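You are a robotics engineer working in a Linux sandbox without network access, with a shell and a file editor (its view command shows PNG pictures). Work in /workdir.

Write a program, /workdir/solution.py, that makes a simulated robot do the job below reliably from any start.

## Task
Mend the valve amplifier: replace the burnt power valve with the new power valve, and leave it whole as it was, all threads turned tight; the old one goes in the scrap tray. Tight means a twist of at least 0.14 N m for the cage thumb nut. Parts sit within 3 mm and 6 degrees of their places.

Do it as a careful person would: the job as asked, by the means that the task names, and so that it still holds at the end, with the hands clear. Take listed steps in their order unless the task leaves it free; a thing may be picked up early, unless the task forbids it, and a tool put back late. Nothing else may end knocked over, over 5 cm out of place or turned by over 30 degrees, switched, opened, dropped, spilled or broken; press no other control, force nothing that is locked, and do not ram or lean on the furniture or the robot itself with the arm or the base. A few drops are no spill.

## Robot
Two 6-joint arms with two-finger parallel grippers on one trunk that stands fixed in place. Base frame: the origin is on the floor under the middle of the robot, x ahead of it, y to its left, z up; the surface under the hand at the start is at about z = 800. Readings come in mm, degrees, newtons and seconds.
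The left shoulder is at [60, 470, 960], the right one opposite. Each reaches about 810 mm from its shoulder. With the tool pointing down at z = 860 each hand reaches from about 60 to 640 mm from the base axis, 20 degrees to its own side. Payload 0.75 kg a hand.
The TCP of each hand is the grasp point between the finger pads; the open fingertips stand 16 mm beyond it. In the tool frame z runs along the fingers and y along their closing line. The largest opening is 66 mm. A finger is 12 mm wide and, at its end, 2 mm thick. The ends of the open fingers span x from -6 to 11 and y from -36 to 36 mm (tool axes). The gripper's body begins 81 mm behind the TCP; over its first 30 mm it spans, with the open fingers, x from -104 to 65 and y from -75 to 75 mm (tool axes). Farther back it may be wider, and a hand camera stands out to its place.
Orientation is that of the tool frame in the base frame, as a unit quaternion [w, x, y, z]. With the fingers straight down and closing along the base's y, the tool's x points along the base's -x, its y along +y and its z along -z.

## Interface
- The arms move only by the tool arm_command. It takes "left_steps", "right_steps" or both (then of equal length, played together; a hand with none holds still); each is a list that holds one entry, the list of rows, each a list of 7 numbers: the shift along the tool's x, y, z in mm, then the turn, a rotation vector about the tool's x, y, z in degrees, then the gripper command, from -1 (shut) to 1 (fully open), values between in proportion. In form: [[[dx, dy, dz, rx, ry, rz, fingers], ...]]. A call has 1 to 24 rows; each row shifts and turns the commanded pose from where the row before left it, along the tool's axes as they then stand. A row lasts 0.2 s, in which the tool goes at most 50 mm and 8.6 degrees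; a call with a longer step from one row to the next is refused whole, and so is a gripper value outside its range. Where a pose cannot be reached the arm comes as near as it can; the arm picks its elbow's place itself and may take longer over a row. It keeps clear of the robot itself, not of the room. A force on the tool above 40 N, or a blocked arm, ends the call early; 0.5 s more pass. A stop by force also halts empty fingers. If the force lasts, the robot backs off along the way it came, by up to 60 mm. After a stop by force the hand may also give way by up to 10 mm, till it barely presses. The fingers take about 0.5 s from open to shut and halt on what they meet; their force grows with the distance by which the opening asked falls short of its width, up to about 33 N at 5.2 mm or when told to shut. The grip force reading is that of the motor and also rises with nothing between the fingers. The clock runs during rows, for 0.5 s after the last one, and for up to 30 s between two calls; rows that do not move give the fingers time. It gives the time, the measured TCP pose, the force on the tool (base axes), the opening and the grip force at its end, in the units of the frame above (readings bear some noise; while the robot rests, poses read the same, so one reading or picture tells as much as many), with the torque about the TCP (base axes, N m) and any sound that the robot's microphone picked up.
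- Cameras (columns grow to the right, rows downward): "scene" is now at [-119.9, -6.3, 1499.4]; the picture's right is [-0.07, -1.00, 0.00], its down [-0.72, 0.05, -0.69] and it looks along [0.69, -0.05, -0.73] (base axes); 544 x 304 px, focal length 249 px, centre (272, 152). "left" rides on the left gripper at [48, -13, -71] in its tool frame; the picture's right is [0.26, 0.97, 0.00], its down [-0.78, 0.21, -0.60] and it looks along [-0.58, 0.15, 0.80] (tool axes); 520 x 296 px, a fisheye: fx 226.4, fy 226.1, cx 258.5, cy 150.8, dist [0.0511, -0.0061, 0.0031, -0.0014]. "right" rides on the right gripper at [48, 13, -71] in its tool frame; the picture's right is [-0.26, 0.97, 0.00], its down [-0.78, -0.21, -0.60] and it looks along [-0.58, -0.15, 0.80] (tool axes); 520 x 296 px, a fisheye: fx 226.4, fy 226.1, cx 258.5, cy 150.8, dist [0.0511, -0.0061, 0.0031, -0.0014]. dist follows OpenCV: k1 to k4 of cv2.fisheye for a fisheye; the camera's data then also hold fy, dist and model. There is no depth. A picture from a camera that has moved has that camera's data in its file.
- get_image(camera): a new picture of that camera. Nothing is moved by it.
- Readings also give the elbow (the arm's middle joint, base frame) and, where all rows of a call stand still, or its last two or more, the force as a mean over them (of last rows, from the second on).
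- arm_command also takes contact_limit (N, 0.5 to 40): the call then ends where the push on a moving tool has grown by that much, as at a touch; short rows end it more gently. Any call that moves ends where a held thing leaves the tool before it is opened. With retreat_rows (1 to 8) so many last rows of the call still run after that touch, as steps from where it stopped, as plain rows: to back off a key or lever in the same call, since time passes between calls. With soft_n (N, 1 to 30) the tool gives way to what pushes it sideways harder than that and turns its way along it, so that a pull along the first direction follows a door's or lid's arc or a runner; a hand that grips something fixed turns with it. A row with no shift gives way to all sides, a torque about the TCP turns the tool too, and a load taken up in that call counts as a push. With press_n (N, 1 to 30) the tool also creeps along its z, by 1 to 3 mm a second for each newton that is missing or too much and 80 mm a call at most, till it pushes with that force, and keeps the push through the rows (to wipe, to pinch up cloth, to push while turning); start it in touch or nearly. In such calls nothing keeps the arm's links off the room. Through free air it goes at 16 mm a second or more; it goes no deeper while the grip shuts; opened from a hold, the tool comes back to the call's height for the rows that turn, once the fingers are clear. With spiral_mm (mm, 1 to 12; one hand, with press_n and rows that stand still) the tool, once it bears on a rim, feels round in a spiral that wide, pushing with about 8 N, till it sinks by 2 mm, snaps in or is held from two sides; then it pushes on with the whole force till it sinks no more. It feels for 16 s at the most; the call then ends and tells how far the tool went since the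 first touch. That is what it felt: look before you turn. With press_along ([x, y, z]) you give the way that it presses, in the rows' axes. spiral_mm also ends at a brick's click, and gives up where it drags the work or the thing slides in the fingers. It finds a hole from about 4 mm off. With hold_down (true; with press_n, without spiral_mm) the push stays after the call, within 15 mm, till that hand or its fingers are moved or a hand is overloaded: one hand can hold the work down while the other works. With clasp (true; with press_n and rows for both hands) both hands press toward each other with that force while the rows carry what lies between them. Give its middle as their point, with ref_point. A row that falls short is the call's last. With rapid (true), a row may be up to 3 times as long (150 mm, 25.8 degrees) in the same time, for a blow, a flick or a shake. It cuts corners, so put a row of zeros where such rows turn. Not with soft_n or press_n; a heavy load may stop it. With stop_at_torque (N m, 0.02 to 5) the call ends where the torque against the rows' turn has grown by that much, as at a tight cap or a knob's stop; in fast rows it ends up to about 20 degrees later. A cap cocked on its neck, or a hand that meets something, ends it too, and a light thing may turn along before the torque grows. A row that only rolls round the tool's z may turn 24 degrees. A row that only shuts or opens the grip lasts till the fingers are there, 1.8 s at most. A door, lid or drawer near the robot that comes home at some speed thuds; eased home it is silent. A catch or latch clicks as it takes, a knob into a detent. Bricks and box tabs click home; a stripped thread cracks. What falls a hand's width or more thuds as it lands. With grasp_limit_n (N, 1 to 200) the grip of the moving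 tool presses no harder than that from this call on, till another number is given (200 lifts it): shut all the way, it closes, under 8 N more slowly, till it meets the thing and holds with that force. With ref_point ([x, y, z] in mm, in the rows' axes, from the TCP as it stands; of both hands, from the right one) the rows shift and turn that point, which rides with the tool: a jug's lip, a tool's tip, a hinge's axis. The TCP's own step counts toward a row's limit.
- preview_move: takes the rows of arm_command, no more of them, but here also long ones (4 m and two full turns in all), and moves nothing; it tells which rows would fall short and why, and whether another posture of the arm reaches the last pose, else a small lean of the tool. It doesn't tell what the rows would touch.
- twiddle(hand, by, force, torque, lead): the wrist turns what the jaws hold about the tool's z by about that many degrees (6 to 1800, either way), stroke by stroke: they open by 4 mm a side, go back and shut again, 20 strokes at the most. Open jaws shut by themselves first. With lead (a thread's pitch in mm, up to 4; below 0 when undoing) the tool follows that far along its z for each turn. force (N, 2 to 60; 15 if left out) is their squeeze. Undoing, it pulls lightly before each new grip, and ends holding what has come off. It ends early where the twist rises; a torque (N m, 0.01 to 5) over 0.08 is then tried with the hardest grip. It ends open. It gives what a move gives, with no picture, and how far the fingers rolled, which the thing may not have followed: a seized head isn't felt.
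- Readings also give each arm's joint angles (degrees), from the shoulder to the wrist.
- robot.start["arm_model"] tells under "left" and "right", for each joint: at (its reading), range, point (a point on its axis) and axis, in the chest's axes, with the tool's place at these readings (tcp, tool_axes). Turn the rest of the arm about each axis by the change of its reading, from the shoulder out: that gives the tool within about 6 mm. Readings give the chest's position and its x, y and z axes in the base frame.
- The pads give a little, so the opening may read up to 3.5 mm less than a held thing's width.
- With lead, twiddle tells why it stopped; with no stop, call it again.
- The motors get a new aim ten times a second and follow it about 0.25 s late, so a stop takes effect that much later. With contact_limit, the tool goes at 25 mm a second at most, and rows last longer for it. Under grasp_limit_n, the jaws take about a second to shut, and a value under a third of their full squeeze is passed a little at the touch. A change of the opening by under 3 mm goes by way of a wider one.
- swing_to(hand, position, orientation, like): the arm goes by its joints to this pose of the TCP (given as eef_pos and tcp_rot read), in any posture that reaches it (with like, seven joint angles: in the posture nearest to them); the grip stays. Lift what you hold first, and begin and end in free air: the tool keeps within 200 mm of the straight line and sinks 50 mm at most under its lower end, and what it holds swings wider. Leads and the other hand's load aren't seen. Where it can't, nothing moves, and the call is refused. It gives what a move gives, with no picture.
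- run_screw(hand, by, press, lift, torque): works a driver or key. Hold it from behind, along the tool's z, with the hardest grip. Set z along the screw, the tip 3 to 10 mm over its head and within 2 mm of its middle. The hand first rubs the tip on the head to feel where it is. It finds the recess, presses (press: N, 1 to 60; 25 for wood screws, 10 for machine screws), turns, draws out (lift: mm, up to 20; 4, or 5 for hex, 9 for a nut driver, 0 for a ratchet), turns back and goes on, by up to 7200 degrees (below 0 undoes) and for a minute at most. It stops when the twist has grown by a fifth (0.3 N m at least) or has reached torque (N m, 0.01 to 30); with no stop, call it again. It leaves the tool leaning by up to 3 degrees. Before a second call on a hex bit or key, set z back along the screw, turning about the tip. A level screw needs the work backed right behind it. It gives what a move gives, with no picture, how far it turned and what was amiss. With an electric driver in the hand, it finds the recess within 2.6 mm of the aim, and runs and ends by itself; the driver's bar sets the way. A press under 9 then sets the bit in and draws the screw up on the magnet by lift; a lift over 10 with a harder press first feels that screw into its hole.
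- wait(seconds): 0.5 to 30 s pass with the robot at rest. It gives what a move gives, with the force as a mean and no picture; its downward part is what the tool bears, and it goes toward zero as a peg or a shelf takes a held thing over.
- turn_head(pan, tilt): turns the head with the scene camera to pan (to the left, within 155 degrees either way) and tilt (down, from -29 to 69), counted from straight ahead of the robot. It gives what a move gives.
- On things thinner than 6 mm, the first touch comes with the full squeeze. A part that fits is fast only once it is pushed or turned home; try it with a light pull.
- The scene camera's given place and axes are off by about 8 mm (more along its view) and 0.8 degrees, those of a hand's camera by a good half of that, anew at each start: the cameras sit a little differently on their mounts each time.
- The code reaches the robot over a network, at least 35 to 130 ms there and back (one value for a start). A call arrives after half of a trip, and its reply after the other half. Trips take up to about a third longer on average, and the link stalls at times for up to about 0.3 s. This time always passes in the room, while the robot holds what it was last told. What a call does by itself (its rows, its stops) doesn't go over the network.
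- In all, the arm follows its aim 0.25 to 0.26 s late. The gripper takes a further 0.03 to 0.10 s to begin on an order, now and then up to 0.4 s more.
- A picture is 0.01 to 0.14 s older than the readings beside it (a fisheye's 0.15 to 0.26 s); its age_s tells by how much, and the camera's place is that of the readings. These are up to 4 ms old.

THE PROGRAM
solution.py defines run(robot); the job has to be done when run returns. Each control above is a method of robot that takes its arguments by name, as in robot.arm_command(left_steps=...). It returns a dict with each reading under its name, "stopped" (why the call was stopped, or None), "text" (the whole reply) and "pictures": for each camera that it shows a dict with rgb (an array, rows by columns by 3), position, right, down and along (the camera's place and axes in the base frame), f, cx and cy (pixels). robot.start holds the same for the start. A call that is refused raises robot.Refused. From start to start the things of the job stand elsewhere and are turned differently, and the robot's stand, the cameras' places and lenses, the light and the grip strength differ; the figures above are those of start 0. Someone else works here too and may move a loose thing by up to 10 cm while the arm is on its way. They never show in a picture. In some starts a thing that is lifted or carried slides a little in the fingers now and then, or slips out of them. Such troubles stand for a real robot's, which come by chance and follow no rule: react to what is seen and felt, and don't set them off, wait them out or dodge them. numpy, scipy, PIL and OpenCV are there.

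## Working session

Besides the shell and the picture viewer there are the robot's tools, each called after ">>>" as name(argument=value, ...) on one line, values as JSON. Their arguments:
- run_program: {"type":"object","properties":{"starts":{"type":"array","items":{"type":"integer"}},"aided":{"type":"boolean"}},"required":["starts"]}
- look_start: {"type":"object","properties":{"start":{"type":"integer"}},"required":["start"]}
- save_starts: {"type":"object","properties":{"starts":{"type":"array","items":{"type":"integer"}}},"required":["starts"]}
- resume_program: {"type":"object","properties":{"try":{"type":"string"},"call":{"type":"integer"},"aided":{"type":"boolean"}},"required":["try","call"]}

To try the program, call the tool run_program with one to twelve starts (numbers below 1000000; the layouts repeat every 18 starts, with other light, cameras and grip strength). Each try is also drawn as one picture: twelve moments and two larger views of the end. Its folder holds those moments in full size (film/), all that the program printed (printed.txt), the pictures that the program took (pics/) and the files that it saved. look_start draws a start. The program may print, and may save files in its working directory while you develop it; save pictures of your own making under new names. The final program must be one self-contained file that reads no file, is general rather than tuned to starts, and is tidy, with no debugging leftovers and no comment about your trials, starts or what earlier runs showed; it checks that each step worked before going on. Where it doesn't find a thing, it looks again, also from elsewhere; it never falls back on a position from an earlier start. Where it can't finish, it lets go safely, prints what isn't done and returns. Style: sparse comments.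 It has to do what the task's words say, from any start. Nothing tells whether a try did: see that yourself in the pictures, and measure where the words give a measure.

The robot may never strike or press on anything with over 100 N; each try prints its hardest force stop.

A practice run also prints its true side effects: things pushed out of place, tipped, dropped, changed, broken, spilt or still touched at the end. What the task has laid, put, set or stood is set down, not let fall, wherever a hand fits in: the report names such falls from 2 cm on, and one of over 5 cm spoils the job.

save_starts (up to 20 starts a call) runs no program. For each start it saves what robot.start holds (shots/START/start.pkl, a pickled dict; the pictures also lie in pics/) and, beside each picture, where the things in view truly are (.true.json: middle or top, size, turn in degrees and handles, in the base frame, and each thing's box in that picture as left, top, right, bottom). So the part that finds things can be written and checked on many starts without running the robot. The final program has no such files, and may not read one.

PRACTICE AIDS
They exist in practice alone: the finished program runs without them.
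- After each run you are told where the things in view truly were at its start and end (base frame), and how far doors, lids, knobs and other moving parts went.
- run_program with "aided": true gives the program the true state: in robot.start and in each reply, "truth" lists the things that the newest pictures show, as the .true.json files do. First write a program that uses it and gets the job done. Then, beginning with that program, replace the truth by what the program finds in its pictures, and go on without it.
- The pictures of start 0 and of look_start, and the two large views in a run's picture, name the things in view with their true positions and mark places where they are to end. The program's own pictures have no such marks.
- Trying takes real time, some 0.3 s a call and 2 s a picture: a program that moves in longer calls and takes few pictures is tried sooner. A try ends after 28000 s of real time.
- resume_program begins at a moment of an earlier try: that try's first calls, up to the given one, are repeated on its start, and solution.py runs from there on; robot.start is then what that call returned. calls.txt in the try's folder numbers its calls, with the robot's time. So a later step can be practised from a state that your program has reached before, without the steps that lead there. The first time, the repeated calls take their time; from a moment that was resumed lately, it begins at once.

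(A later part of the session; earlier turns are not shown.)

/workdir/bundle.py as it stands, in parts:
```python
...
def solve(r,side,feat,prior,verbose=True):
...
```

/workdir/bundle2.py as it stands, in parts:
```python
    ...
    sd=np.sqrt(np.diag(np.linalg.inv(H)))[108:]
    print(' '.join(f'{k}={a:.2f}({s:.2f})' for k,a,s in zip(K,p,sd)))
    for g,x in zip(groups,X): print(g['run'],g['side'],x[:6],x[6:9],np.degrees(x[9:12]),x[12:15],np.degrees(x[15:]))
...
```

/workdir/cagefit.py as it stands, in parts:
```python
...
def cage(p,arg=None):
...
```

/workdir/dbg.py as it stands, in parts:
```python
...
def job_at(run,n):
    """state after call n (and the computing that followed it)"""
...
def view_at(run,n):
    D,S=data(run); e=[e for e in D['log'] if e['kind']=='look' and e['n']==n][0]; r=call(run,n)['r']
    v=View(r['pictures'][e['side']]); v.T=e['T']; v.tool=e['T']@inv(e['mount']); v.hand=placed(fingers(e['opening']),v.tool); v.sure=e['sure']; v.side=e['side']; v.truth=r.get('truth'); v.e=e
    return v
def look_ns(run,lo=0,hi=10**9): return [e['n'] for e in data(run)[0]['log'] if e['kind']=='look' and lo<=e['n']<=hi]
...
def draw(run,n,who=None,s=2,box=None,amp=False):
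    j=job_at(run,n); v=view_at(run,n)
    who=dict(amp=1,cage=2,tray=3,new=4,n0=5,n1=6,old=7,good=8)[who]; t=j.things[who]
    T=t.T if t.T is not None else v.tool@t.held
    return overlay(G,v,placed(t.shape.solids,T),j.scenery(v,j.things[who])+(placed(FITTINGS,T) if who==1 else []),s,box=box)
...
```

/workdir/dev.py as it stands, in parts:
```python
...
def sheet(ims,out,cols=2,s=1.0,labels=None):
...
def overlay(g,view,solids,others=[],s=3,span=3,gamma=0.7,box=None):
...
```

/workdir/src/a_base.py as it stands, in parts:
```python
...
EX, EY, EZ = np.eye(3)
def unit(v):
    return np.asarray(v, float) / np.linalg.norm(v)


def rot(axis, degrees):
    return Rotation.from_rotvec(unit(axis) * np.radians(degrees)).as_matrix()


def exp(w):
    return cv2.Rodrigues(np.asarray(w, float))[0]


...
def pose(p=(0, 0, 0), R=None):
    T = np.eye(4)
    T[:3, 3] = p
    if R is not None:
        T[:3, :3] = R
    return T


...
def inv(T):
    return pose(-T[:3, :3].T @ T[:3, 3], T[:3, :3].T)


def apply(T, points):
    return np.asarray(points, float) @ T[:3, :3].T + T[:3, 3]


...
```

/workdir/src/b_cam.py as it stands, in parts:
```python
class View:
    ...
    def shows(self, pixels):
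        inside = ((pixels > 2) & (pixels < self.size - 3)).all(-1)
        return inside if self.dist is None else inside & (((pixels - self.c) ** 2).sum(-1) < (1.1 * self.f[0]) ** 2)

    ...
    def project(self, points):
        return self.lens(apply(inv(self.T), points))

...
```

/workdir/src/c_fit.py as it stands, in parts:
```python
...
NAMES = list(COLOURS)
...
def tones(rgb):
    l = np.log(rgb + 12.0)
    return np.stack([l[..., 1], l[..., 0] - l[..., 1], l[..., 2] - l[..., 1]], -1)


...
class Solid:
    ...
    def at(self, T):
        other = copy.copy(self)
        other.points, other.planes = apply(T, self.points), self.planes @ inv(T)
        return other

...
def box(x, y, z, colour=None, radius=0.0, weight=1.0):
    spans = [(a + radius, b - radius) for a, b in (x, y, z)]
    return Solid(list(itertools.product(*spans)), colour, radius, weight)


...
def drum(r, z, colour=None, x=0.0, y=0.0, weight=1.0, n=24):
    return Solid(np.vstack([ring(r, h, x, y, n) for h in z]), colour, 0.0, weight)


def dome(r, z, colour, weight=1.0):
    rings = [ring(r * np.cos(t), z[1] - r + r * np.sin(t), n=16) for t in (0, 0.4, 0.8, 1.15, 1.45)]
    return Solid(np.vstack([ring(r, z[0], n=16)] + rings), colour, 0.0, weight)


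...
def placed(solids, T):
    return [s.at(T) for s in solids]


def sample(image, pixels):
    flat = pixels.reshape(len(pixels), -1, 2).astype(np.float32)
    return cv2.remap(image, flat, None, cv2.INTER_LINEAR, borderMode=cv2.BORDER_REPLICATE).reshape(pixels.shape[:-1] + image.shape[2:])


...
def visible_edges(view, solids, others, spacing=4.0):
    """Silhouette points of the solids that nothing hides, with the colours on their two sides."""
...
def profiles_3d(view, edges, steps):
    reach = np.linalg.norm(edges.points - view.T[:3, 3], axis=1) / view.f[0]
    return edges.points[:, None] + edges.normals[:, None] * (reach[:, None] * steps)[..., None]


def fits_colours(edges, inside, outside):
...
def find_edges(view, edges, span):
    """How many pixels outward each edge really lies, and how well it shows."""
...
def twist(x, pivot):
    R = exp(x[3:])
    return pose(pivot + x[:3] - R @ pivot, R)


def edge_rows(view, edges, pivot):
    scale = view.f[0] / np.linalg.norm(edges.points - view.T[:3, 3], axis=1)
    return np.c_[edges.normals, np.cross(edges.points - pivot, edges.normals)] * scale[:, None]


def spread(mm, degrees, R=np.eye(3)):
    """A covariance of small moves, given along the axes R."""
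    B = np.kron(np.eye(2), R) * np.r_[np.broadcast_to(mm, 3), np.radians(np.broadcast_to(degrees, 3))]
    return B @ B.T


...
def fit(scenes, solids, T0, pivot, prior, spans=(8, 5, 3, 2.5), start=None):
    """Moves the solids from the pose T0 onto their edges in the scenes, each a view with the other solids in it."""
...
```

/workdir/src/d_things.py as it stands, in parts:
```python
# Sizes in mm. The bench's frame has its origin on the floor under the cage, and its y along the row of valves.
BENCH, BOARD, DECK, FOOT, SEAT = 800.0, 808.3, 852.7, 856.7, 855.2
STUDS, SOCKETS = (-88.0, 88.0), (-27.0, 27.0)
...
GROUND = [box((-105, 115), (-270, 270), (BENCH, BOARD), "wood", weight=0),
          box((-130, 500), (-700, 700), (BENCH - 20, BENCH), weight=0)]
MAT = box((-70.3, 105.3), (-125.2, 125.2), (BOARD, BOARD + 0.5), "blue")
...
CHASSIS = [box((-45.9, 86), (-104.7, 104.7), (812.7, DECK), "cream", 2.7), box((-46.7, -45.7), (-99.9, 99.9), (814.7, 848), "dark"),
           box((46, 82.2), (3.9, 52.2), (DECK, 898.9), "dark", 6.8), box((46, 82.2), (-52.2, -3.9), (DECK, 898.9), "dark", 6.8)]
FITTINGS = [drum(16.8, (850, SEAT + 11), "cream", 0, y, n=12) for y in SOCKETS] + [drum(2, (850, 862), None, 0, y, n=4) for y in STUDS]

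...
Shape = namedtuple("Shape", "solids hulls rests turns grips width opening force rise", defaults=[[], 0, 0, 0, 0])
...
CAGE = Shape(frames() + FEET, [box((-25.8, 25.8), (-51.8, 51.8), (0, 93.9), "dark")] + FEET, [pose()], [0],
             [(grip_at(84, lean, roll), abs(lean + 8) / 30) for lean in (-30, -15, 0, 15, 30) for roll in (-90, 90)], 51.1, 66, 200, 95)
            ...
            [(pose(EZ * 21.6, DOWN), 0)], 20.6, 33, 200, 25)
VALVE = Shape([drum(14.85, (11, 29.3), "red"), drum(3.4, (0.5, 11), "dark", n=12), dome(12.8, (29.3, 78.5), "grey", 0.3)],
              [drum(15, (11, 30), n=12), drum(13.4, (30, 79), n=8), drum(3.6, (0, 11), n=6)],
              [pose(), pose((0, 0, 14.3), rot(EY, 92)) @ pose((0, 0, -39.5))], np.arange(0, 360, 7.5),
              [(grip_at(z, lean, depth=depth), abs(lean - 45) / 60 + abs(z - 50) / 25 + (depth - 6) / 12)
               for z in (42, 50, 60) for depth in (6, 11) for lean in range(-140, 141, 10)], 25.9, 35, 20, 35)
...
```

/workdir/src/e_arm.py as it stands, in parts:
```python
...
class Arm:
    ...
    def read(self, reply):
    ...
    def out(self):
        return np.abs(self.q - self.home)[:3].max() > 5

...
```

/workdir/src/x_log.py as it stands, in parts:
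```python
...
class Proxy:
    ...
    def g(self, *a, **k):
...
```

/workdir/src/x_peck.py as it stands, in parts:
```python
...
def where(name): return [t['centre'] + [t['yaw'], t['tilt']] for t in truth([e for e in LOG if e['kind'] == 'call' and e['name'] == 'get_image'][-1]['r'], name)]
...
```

View /workdir/tmp/a.png

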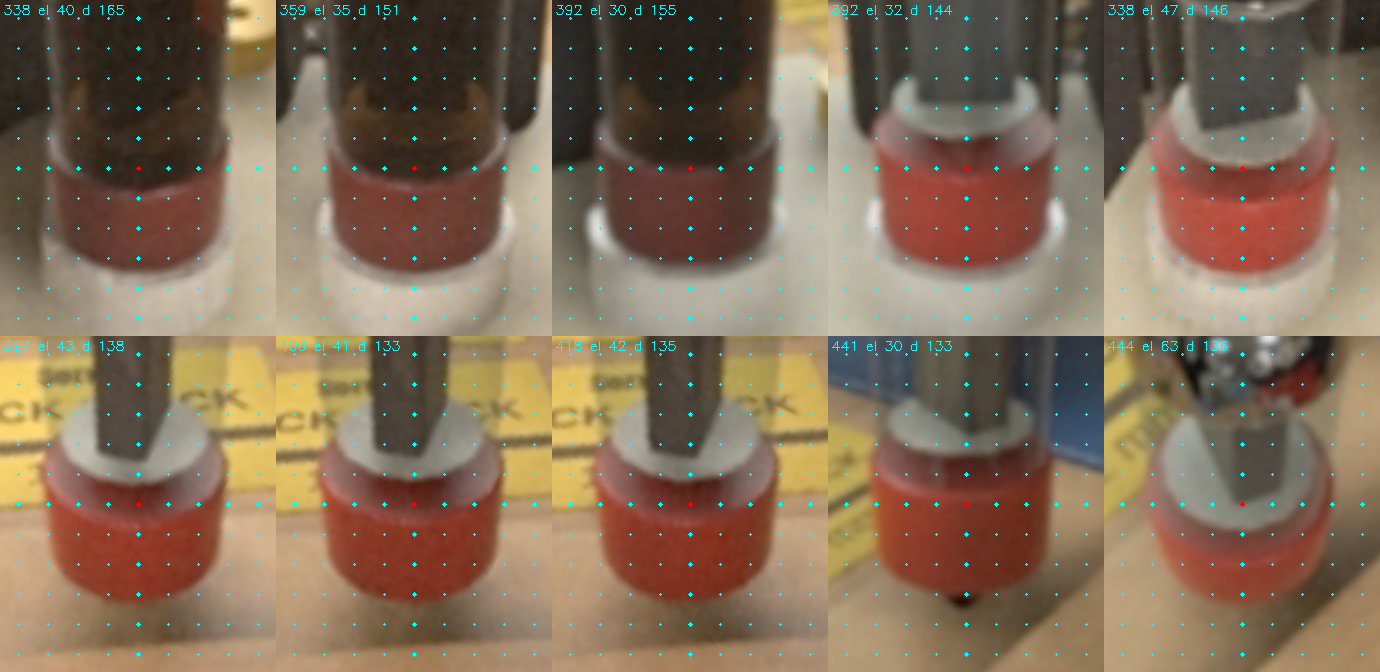

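```bash
cd /workdir && cat > shapefit2.py <<'E'
from dbg import *
def shape_fit(views, build, P0, others=lambda v:[], spans=(4,3,3,2.5,2.5,2.5), mm=0.3, deg=0.1, sig=1.0):
    K=list(P0); p=np.array(list(P0.values()),float); p0=p.copy(); m=len(p)
    mk=lambda p: build(type('o',(),dict(zip(K,p))))
    X=[np.zeros(6) for v in views]; T0=[v.T.copy() for v in views]
    for span in spans:
        base=mk(p); var=[mk(p+0.05*e) for e in np.eye(m)]
        H=np.eye(m)/sig**2; b=-(p-p0)/sig**2; keep=[]; res=[]
        for v,x,T in zip(views,X,T0):
            v.T=twist(x,T[:3,3])@T; eye=v.T[:3,3]
            e=visible_edges(v,base,others(v)+v.hand)
            if not len(e.points): keep.append(None); continue
            off,qu=find_edges(v,e,span); sc=v.f[0]/np.linalg.norm(e.points-eye,axis=1)
            Jp=np.zeros((len(off),m))
            for k,s in enumerate(base):
                mk_=e.owner==k
                if not mk_.any(): continue
                N=e.normals[mk_]; P=e.points[mk_]-s.radius*N; h=N@s.points.T
                top=np.argsort(-h,1)[:,:2]; A,Bb=s.points[top[:,0]],s.points[top[:,1]]
                t=np.clip(((P-A)*(Bb-A)).sum(1)/((Bb-A)**2).sum(1),0,1)[:,None]
                for c in range(m):
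                    d=var[c][k].points-s.points; dr=var[c][k].radius-s.radius
                    if dr or d.any(): Jp[mk_,c]=(((d[top[:,0]]*(1-t)+d[top[:,1]]*t)*N).sum(1)+dr)/0.05*sc[mk_]
            Jx=-edge_rows(v,e,eye); w=qu/(1+(off/max(0.5,span/4))**2)**2; S=np.linalg.inv(spread(mm,deg))
            Hxx=Jx.T@(Jx*w[:,None])+S; Hxp=Jx.T@(Jp*w[:,None]); bx=Jx.T@(w*off)-S@x; Hi=np.linalg.inv(Hxx)
            H+=Jp.T@(Jp*w[:,None])-Hxp.T@Hi@Hxp; b+=Jp.T@(w*off)-Hxp.T@Hi@bx; keep.append((Hi,Hxp,bx)); res.append(np.c_[off,qu,e.owner])
        d=np.linalg.solve(H,b); p=p+d
        X=[x if k is None else x+k[0]@(k[2]-k[1]@d) for x,k in zip(X,keep)]
    r=np.vstack(res)
    for k,s in enumerate(base):
        a=r[r[:,2]==k]
        if len(a): g=a[:,1]>0.2; print(' ',k,s.colour,len(a),'q %.2f good %.2f med %.2f'%(g.mean(),(g&(np.abs(a[:,0])<1)).mean(),np.median(np.abs(a[g,0])) if g.any() else 0),end=';')
    sd=np.sqrt(np.diag(np.linalg.inv(H))); print(); print(' '.join(f'{k}={a:.2f}({s:.2f})' for k,a,s in zip(K,p,sd)))
    print('cam rms',np.sqrt((np.array(X)**2).mean(0))*np.r_[1,1,1,57.3,57.3,57.3])
    return dict(zip(K,p)),base
E
cat > t.py <<'E'
from shapefit2 import *
r='021_start0'
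V=[view_at(r,n) for n in look_ns(r,0,392)]
def build(o):
    A=pose((o.ax,o.ay,0),rot(EZ,o.yaw/2))
    good=[drum(o.gr,(o.z0,o.gz1),'red',o.gx,o.gy),drum(o.mr,(o.mz-0.3,o.mz),'grey',o.gx,o.gy),drum(8,(o.mz,918),'grey',o.gx,o.gy,weight=0),dome(o.dr,(o.dz0,o.dz1),'grey').at(pose((o.gx,o.gy,0)))]
    bad=[drum(o.br,(o.z0,o.bz1),'maroon',o.bx,o.by),drum(o.sr,(o.bz1,o.cz0),'smoke',o.bx,o.by),dome(o.cr,(o.cz0,o.cz1),'cream').at(pose((o.bx,o.by,0)))]
    so=[drum(o.kr,(852,o.z0),'cream',0,y) for y in SOCKETS]
    return placed(good+bad+so+CHASSIS+[MAT],A)
P0=dict(ax=-2.8,ay=0.2,yaw=2.66,gr=15,z0=867,gz1=885.3,gx=0,gy=27,mr=11.5,mz=891,dr=12,dz0=918,dz1=935,br=15,bz1=885.3,bx=0,by=-27,sr=12.6,cr=13,cz0=922.5,cz1=936,kr=17)
p,base=shape_fit(V,build,P0,lambda v:GROUND)
ims=[overlay(G,v,base[:9],base[9:]+v.hand,3,box=(170,50,370,250)) for v in [V[0],V[3],V[6],V[10],V[12],V[14]]]
sheet(ims,'a.png',3,0.8)
E
python3 t.py
```

```text
  0 red 362 q 0.83 good 0.73 med 0.38;  1 grey 154 q 0.56 good 0.55 med 0.20;  3 grey 367 q 0.32 good 0.11 med 1.35;  4 maroon 380 q 0.71 good 0.58 med 0.47;  5 smoke 510 q 0.72 good 0.59 med 0.38;  6 cream 405 q 0.72 good 0.71 med 0.24;  7 cream 15 q 0.73 good 0.60 med 0.42;  8 cream 16 q 0.81 good 0.75 med 0.41;  9 cream 988 q 0.82 good 0.80 med 0.15;  10 dark 930 q 0.96 good 0.90 med 0.24;  11 dark 302 q 0.68 good 0.67 med 0.18;  12 dark 322 q 0.63 good 0.61 med 0.25;  13 blue 712 q 0.48 good 0.33 med 0.70;
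ax=-2.67(0.10) ay=0.20(0.12) yaw=2.76(0.08) gr=14.73(0.08) z0=866.32(0.09) gz1=884.87(0.18) gx=0.01(0.10) gy=27.01(0.10) mr=11.35(0.18) mz=890.52(0.23) dr=12.64(0.26) dz0=917.98(0.48) dz1=935.39(0.26) br=14.44(0.10) bz1=884.82(0.15) bx=-0.05(0.07) by=-27.16(0.08) sr=13.47(0.06) cr=13.69(0.09) cz0=921.20(0.10) cz1=935.77(0.13) kr=17.12(0.31)
cam rms [0.14 0.11 0.23 0.04 0.03 0.03]
```

View /workdir/tmp/a.png

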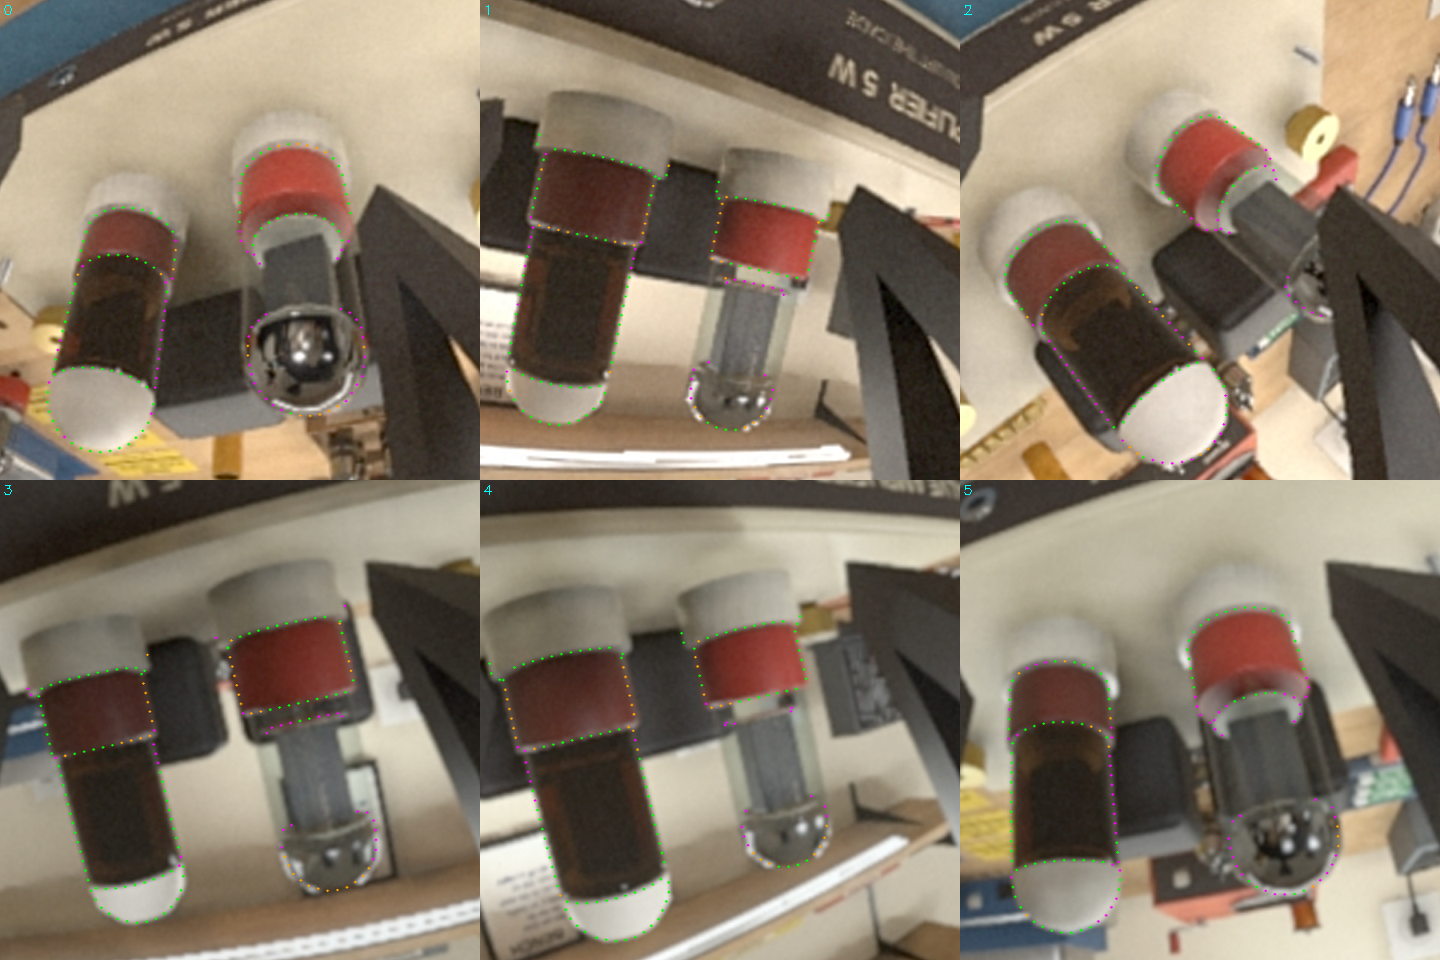

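```bash
cd /workdir && cat > t.py <<'E'
from shapefit2 import *
import dbg
r='021_start0'
V=[view_at(r,n) for n in look_ns(r,0,392)]
A=pose((-2.67,0.2,0),rot(EZ,1.38))
W=[view_at(r,n) for n in look_ns(r,397,447)]
def mk(mode):
    def find_edges(view, edges, span):
        steps = np.arange(-span - 2.5, span + 2.6, 0.5)
        pixels = view.project(profiles_3d(view, edges, steps))
        colour = sample(view.smooth, pixels)
        tone = tones(colour) - view.cast
        change = np.linalg.norm(colour[:, 6:-4] - colour[:, 4:-6], axis=2)
        level = colour[:, 5:-5].sum(2) / 3 + 25
        red=np.isin(edges.inner,[NAMES.index('red'),NAMES.index('maroon')])
        L=sample(view.light,pixels)
        if mode:
            ch=(L[...,0]-L[...,1]*np.exp(2.2*view.cast[1]*0.9)) if mode==1 else (colour[...,0]-colour[...,1]*np.exp(view.cast[1]))
            c=np.maximum(ch[:,4:-6]-ch[:,6:-4],0); c=c/(c.max(1,keepdims=True)+1e-9)*change.max(1,keepdims=True)
            change=np.where(red[:,None],c,change)
            L=np.where(red[:,None,None],ch[...,None],L)
        peak = np.zeros(change.shape, bool)
        peak[:, 1:-1] = (change[:, 1:-1] >= change[:, :-2]) & (change[:, 1:-1] > change[:, 2:])
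        quality = peak * fits_colours(edges, tone[:, :-10], tone[:, 10:]) * np.clip(change / level / 0.12, 0, 1) ** 2
        quality *= view.shows(pixels[:, 5:-5])
        k = np.argmax(quality * np.sqrt(change) * np.exp(-0.5 * (steps[5:-5] / span) ** 2), 1)
        i = np.arange(len(k))
        light = L[i[:, None], k[:, None] + np.arange(11)]
        rise = np.diff(light, axis=1)
        slope = np.maximum((rise * rise[:, 3:7].sum(1, keepdims=True)).sum(2), 0) + 1e-12
        slope = np.maximum(slope - 0.5 * slope.max(1, keepdims=True), 0)
        return steps[5:-5][k] + slope @ np.arange(-2.25, 2.3, 0.5) / slope.sum(1), quality[i, k]
    return find_edges
import shapefit2
for mode in (0,1,2):
    shapefit2.find_edges=dbg.find_edges=mk(mode)
    V=[view_at(r,n) for n in look_ns(r,0,392)]; W=[view_at(r,n) for n in look_ns(r,397,447)]
    def good(o): return [drum(o.gr,(o.z0,o.z1),'red'),drum(11.35,(34.5,35),'grey',weight=0),drum(8,(35,62),'grey',weight=0),dome(12.6,(62,79.5),'grey',0)]
    def build(o): return placed(good(o),A@pose((0,27,855.5)))+placed([drum(17,(852,866.4),'cream',0,y) for y in SOCKETS]+CHASSIS+[drum(14,(866,936),None,0,-27,weight=0)],A)
    p,base=shape_fit(V,build,dict(gr=15,z0=11,z1=29.4),lambda v:GROUND)
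    p2,b2=shape_fit(W,lambda o:placed(good(o),pose((o.x,o.y,800))),dict(gr=15,z0=11,z1=29.4,x=134.5,y=-223.7),lambda v:GROUND)
    for vs,pp,T,oth in ((V,p,A@pose((0,27,855.5)),base[4:]),(W,p2,pose((p2['x'],p2['y'],800)),[])):
        S=good(type('o',(),pp)); out=[]
        for v in vs:
            c=apply(T,(0,0,20)); f=fit([(v,oth+GROUND+v.hand)],S,T,c,spread(5,0.03),(4,3,2.5,2.5))
            if f.count>12: out.append((apply(f.T,(0,0,20))-c)@unit(c-v.T[:3,3]))
        print('mode',mode,'depth err',np.round(out,1),'rms %.2f'%np.sqrt(np.mean(np.square(out))))
E
python3 t.py
```

```text
  0 red 358 q 0.84 good 0.74 med 0.41;  4 cream 16 q 0.81 good 0.75 med 0.39;  5 cream 17 q 0.76 good 0.71 med 0.42;  6 cream 962 q 0.74 good 0.70 med 0.14;  7 dark 931 q 0.79 good 0.69 med 0.18;  8 dark 296 q 0.67 good 0.66 med 0.16;  9 dark 318 q 0.64 good 0.61 med 0.21;
gr=14.75(0.08) z0=10.84(0.13) z1=29.24(0.17)
cam rms [0.12 0.1  0.24 0.03 0.04 0.03]
  0 red 497 q 0.76 good 0.72 med 0.16;
gr=14.80(0.07) z0=12.13(0.23) z1=29.55(0.77) x=134.45(0.17) y=-223.26(0.12)
cam rms [0.07 0.05 0.03 0.01 0.02 0.01]
mode 0 depth err [-0.2 -1.1  0.5 -1.1  0.2  0.9 -1.3 -1.8  0.  -0.5] rms 0.94
mode 0 depth err [-0.1  0.3  0.3 -0.1  0.2  0.4 -0.3  0.1 -0.2 -0.6 -1.   1.9 -0.4 -0.1  0. ] rms 0.61
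  0 red 364 q 0.69 good 0.61 med 0.42;  4 cream 16 q 0.81 good 0.75 med 0.44;  5 cream 13 q 0.77 good 0.77 med 0.23;  6 cream 961 q 0.74 good 0.71 med 0.15;  7 dark 929 q 0.79 good 0.69 med 0.16;  8 dark 289 q 0.68 good 0.67 med 0.19;  9 dark 318 q 0.64 good 0.62 med 0.21;
gr=15.32(0.10) z0=12.22(0.19) z1=29.45(0.16)
cam rms [0.13 0.08 0.24 0.03 0.04 0.03]
  0 red 521 q 0.53 good 0.40 med 0.55;
gr=15.34(0.13) z0=12.16(0.30) z1=29.44(0.95) x=134.68(0.19) y=-223.33(0.18)
cam rms [0.04 0.04 0.03 0.01 0.01 0.01]
mode 1 depth err [ 0.4 -1.8  0.4 -1.9 -1.2  0.4  4.4 -0.8 -0.8 -1.2] rms 1.74
mode 1 depth err [-0.7 -0.2 -0.5 -0.6  0.1 -0.6 -0.3  0.6 -0.4 -0.5 -0.1] rms 0.45
  0 red 350 q 0.83 good 0.81 med 0.36;  4 cream 16 q 0.81 good 0.69 med 0.43;  5 cream 17 q 0.76 good 0.71 med 0.40;  6 cream 959 q 0.74 good 0.72 med 0.14;  7 dark 931 q 0.79 good 0.69 med 0.19;  8 dark 296 q 0.67 good 0.66 med 0.18;  9 dark 318 q 0.63 good 0.61 med 0.22;
gr=14.70(0.09) z0=12.06(0.13) z1=29.25(0.15)
cam rms [0.13 0.11 0.24 0.03 0.04 0.03]
  0 red 496 q 0.73 good 0.64 med 0.21;
gr=14.84(0.10) z0=12.51(0.24) z1=29.49(0.90) x=134.40(0.18) y=-223.27(0.13)
cam rms [0.05 0.04 0.03 0.01 0.01 0.01]
mode 2 depth err [ 0.8 -1.8 -2.1  0.7  2.3  1.   0.3 -1.4 -0.9 -1.  -2.5  2. ] rms 1.55
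mode 2 depth err [ 1.7  0.7  2.2  1.8  1.8  1.9  2.1  2.4  1.5 -2.2 -2.  -1.5 -0.3  0.2 -1.2  1.5] rms 1.70
```

```bash
cd /workdir && python3 - <<'E'
import re
s=open('src/d_things.py').read()
s=s.replace("800.0, 808.3, 852.7, 856.7, 855.2","800.0, 808.3, 852.7, 856.7, 855.5")
s=s.replace('drum(16.8, (850, SEAT + 11), "cream"','drum(17, (850, SEAT + 11.3), "cream"')
a=s.index('VALVE = Shape(['); b=s.index('              [drum(15, (11, 30), n=12)')
s=s[:a]+'''VALVE = Shape([drum(14.8, (11.6, 29.4), "red"), drum(3.4, (0.5, 11.6), "dark", n=12), drum(11.3, (34.5, 35), "grey", weight=0.5),
               drum(7, (35, 62), "grey", weight=0.2, n=12), dome(12.6, (62, 79.5), "grey", 0.2)],
'''+s[b:]
a=s.index('BURNT = '); b=s.index('TRAY = ')
s=s[:a]+'''BURNT = VALVE._replace(solids=[drum(14.6, (11.6, 29.4), "maroon"), VALVE.solids[1], drum(13.4, (29.4, 65.7), "smoke", weight=0.5),
                               dome(13.7, (65.7, 80.3), "grey")])
'''+s[b:]
open('src/d_things.py','w').write(s)
E
cat > t.py <<'E'
from dbg import *
r='021_start0'
ns=look_ns(r,448); print(ns)
j=job_at(r,ns[0]); T=j.cage.T
ims=[];
for n in ns[:6]:
    v=view_at(r,n); ims.append(overlay(G,v,placed(CAGE.solids,T),GROUND+v.hand,2,box=(130,20,390,280)))
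sheet(ims,'a.png',3,1,ns)
E
python3 t.py
```

```text
[450, 453, 456, 459, 462, 466, 469]
```

View /workdir/tmp/a.png

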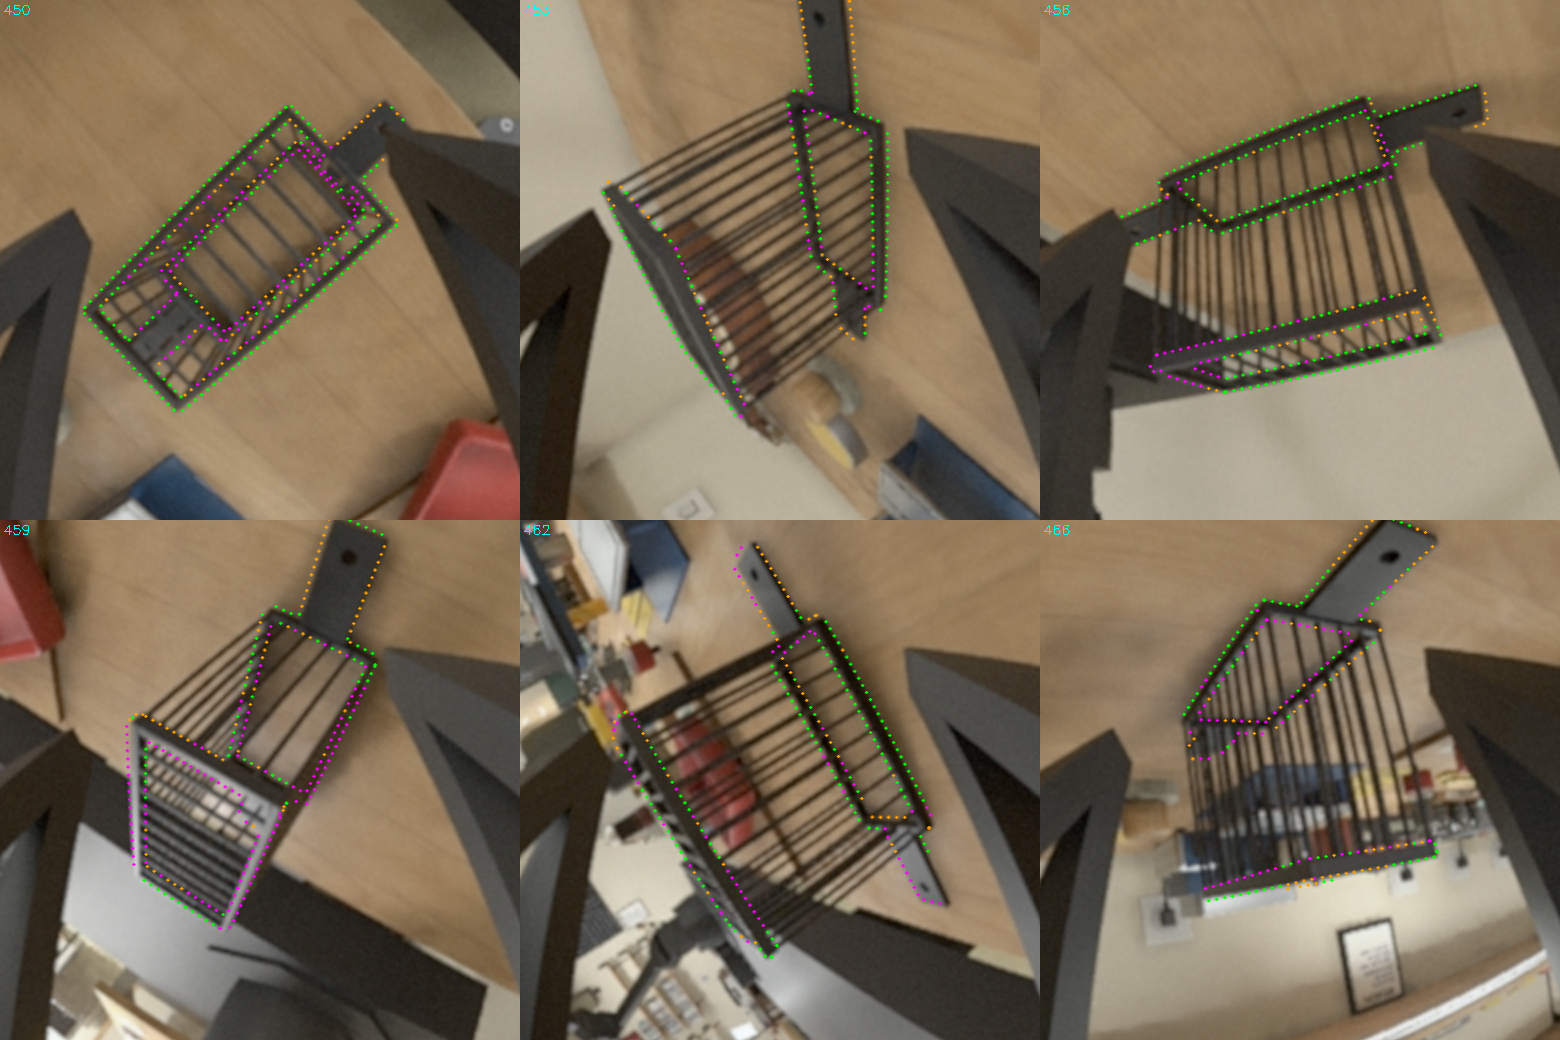

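```bash
cd /workdir && cat > t.py <<'E'
from shapefit2 import *
r='021_start0'
V=[view_at(r,n) for n in look_ns(r,448)]
def cage(o):
    bars=[]
    for z,s in itertools.product(((0,o.h0),(o.t0,o.t1)),(-1,1)):
        bars+=[box(sorted((s*o.x1,s*o.x0)),(-o.y1,o.y1),z,'dark'),box((-o.x1,o.x1),sorted((s*o.y1,s*o.y0)),z,'dark')]
    return bars+[box((-o.fx,o.fx),y,(0,o.fz),'dark') for y in ((-o.fy,-51),(51,o.fy))]
def build(o): return placed(cage(o),pose((o.x,o.y,800+o.z/10),rot(EZ,-90+o.yaw)))
P0=dict(x=3.9,y=-438.7,z=0,yaw=0,h0=6,t0=88.2,t1=93.9,x1=26.2,x0=23.2,y1=52,y0=49,fx=11,fy=100,fz=3.9)
p,base=shape_fit(V,build,P0,lambda v:GROUND,spans=(5,4,3,3,2.5,2.5,2.5))
ims=[overlay(G,v,base,v.hand,2,box=(130,20,390,280)) for v in (V[0],V[3],V[4])]
for n in (308,313,322): ims.append(draw('020_start0',n,'cage',1.4,box=(75,0,445,296)))
sheet(ims,'a.png',3,1)
E
python3 t.py
```

```text
  0 dark 296 q 0.71 good 0.57 med 0.22;  1 dark 88 q 0.55 good 0.45 med 0.22;  2 dark 289 q 0.66 good 0.61 med 0.22;  3 dark 82 q 0.62 good 0.50 med 0.39;  4 dark 263 q 0.61 good 0.53 med 0.18;  5 dark 146 q 0.64 good 0.55 med 0.29;  6 dark 276 q 0.67 good 0.62 med 0.10;  7 dark 101 q 0.75 good 0.66 med 0.15;  8 dark 145 q 0.86 good 0.84 med 0.12;  9 dark 128 q 0.76 good 0.72 med 0.17;
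x=2.96(0.20) y=-439.14(0.18) z=-0.26(0.93) yaw=0.04(0.09) h0=5.97(0.23) t0=88.12(0.15) t1=93.82(0.16) x1=26.05(0.09) x0=23.02(0.15) y1=51.90(0.14) y0=49.07(0.21) fx=10.99(0.15) fy=100.05(0.25) fz=3.84(0.30)
cam rms [0.1  0.09 0.08 0.04 0.03 0.03]
```

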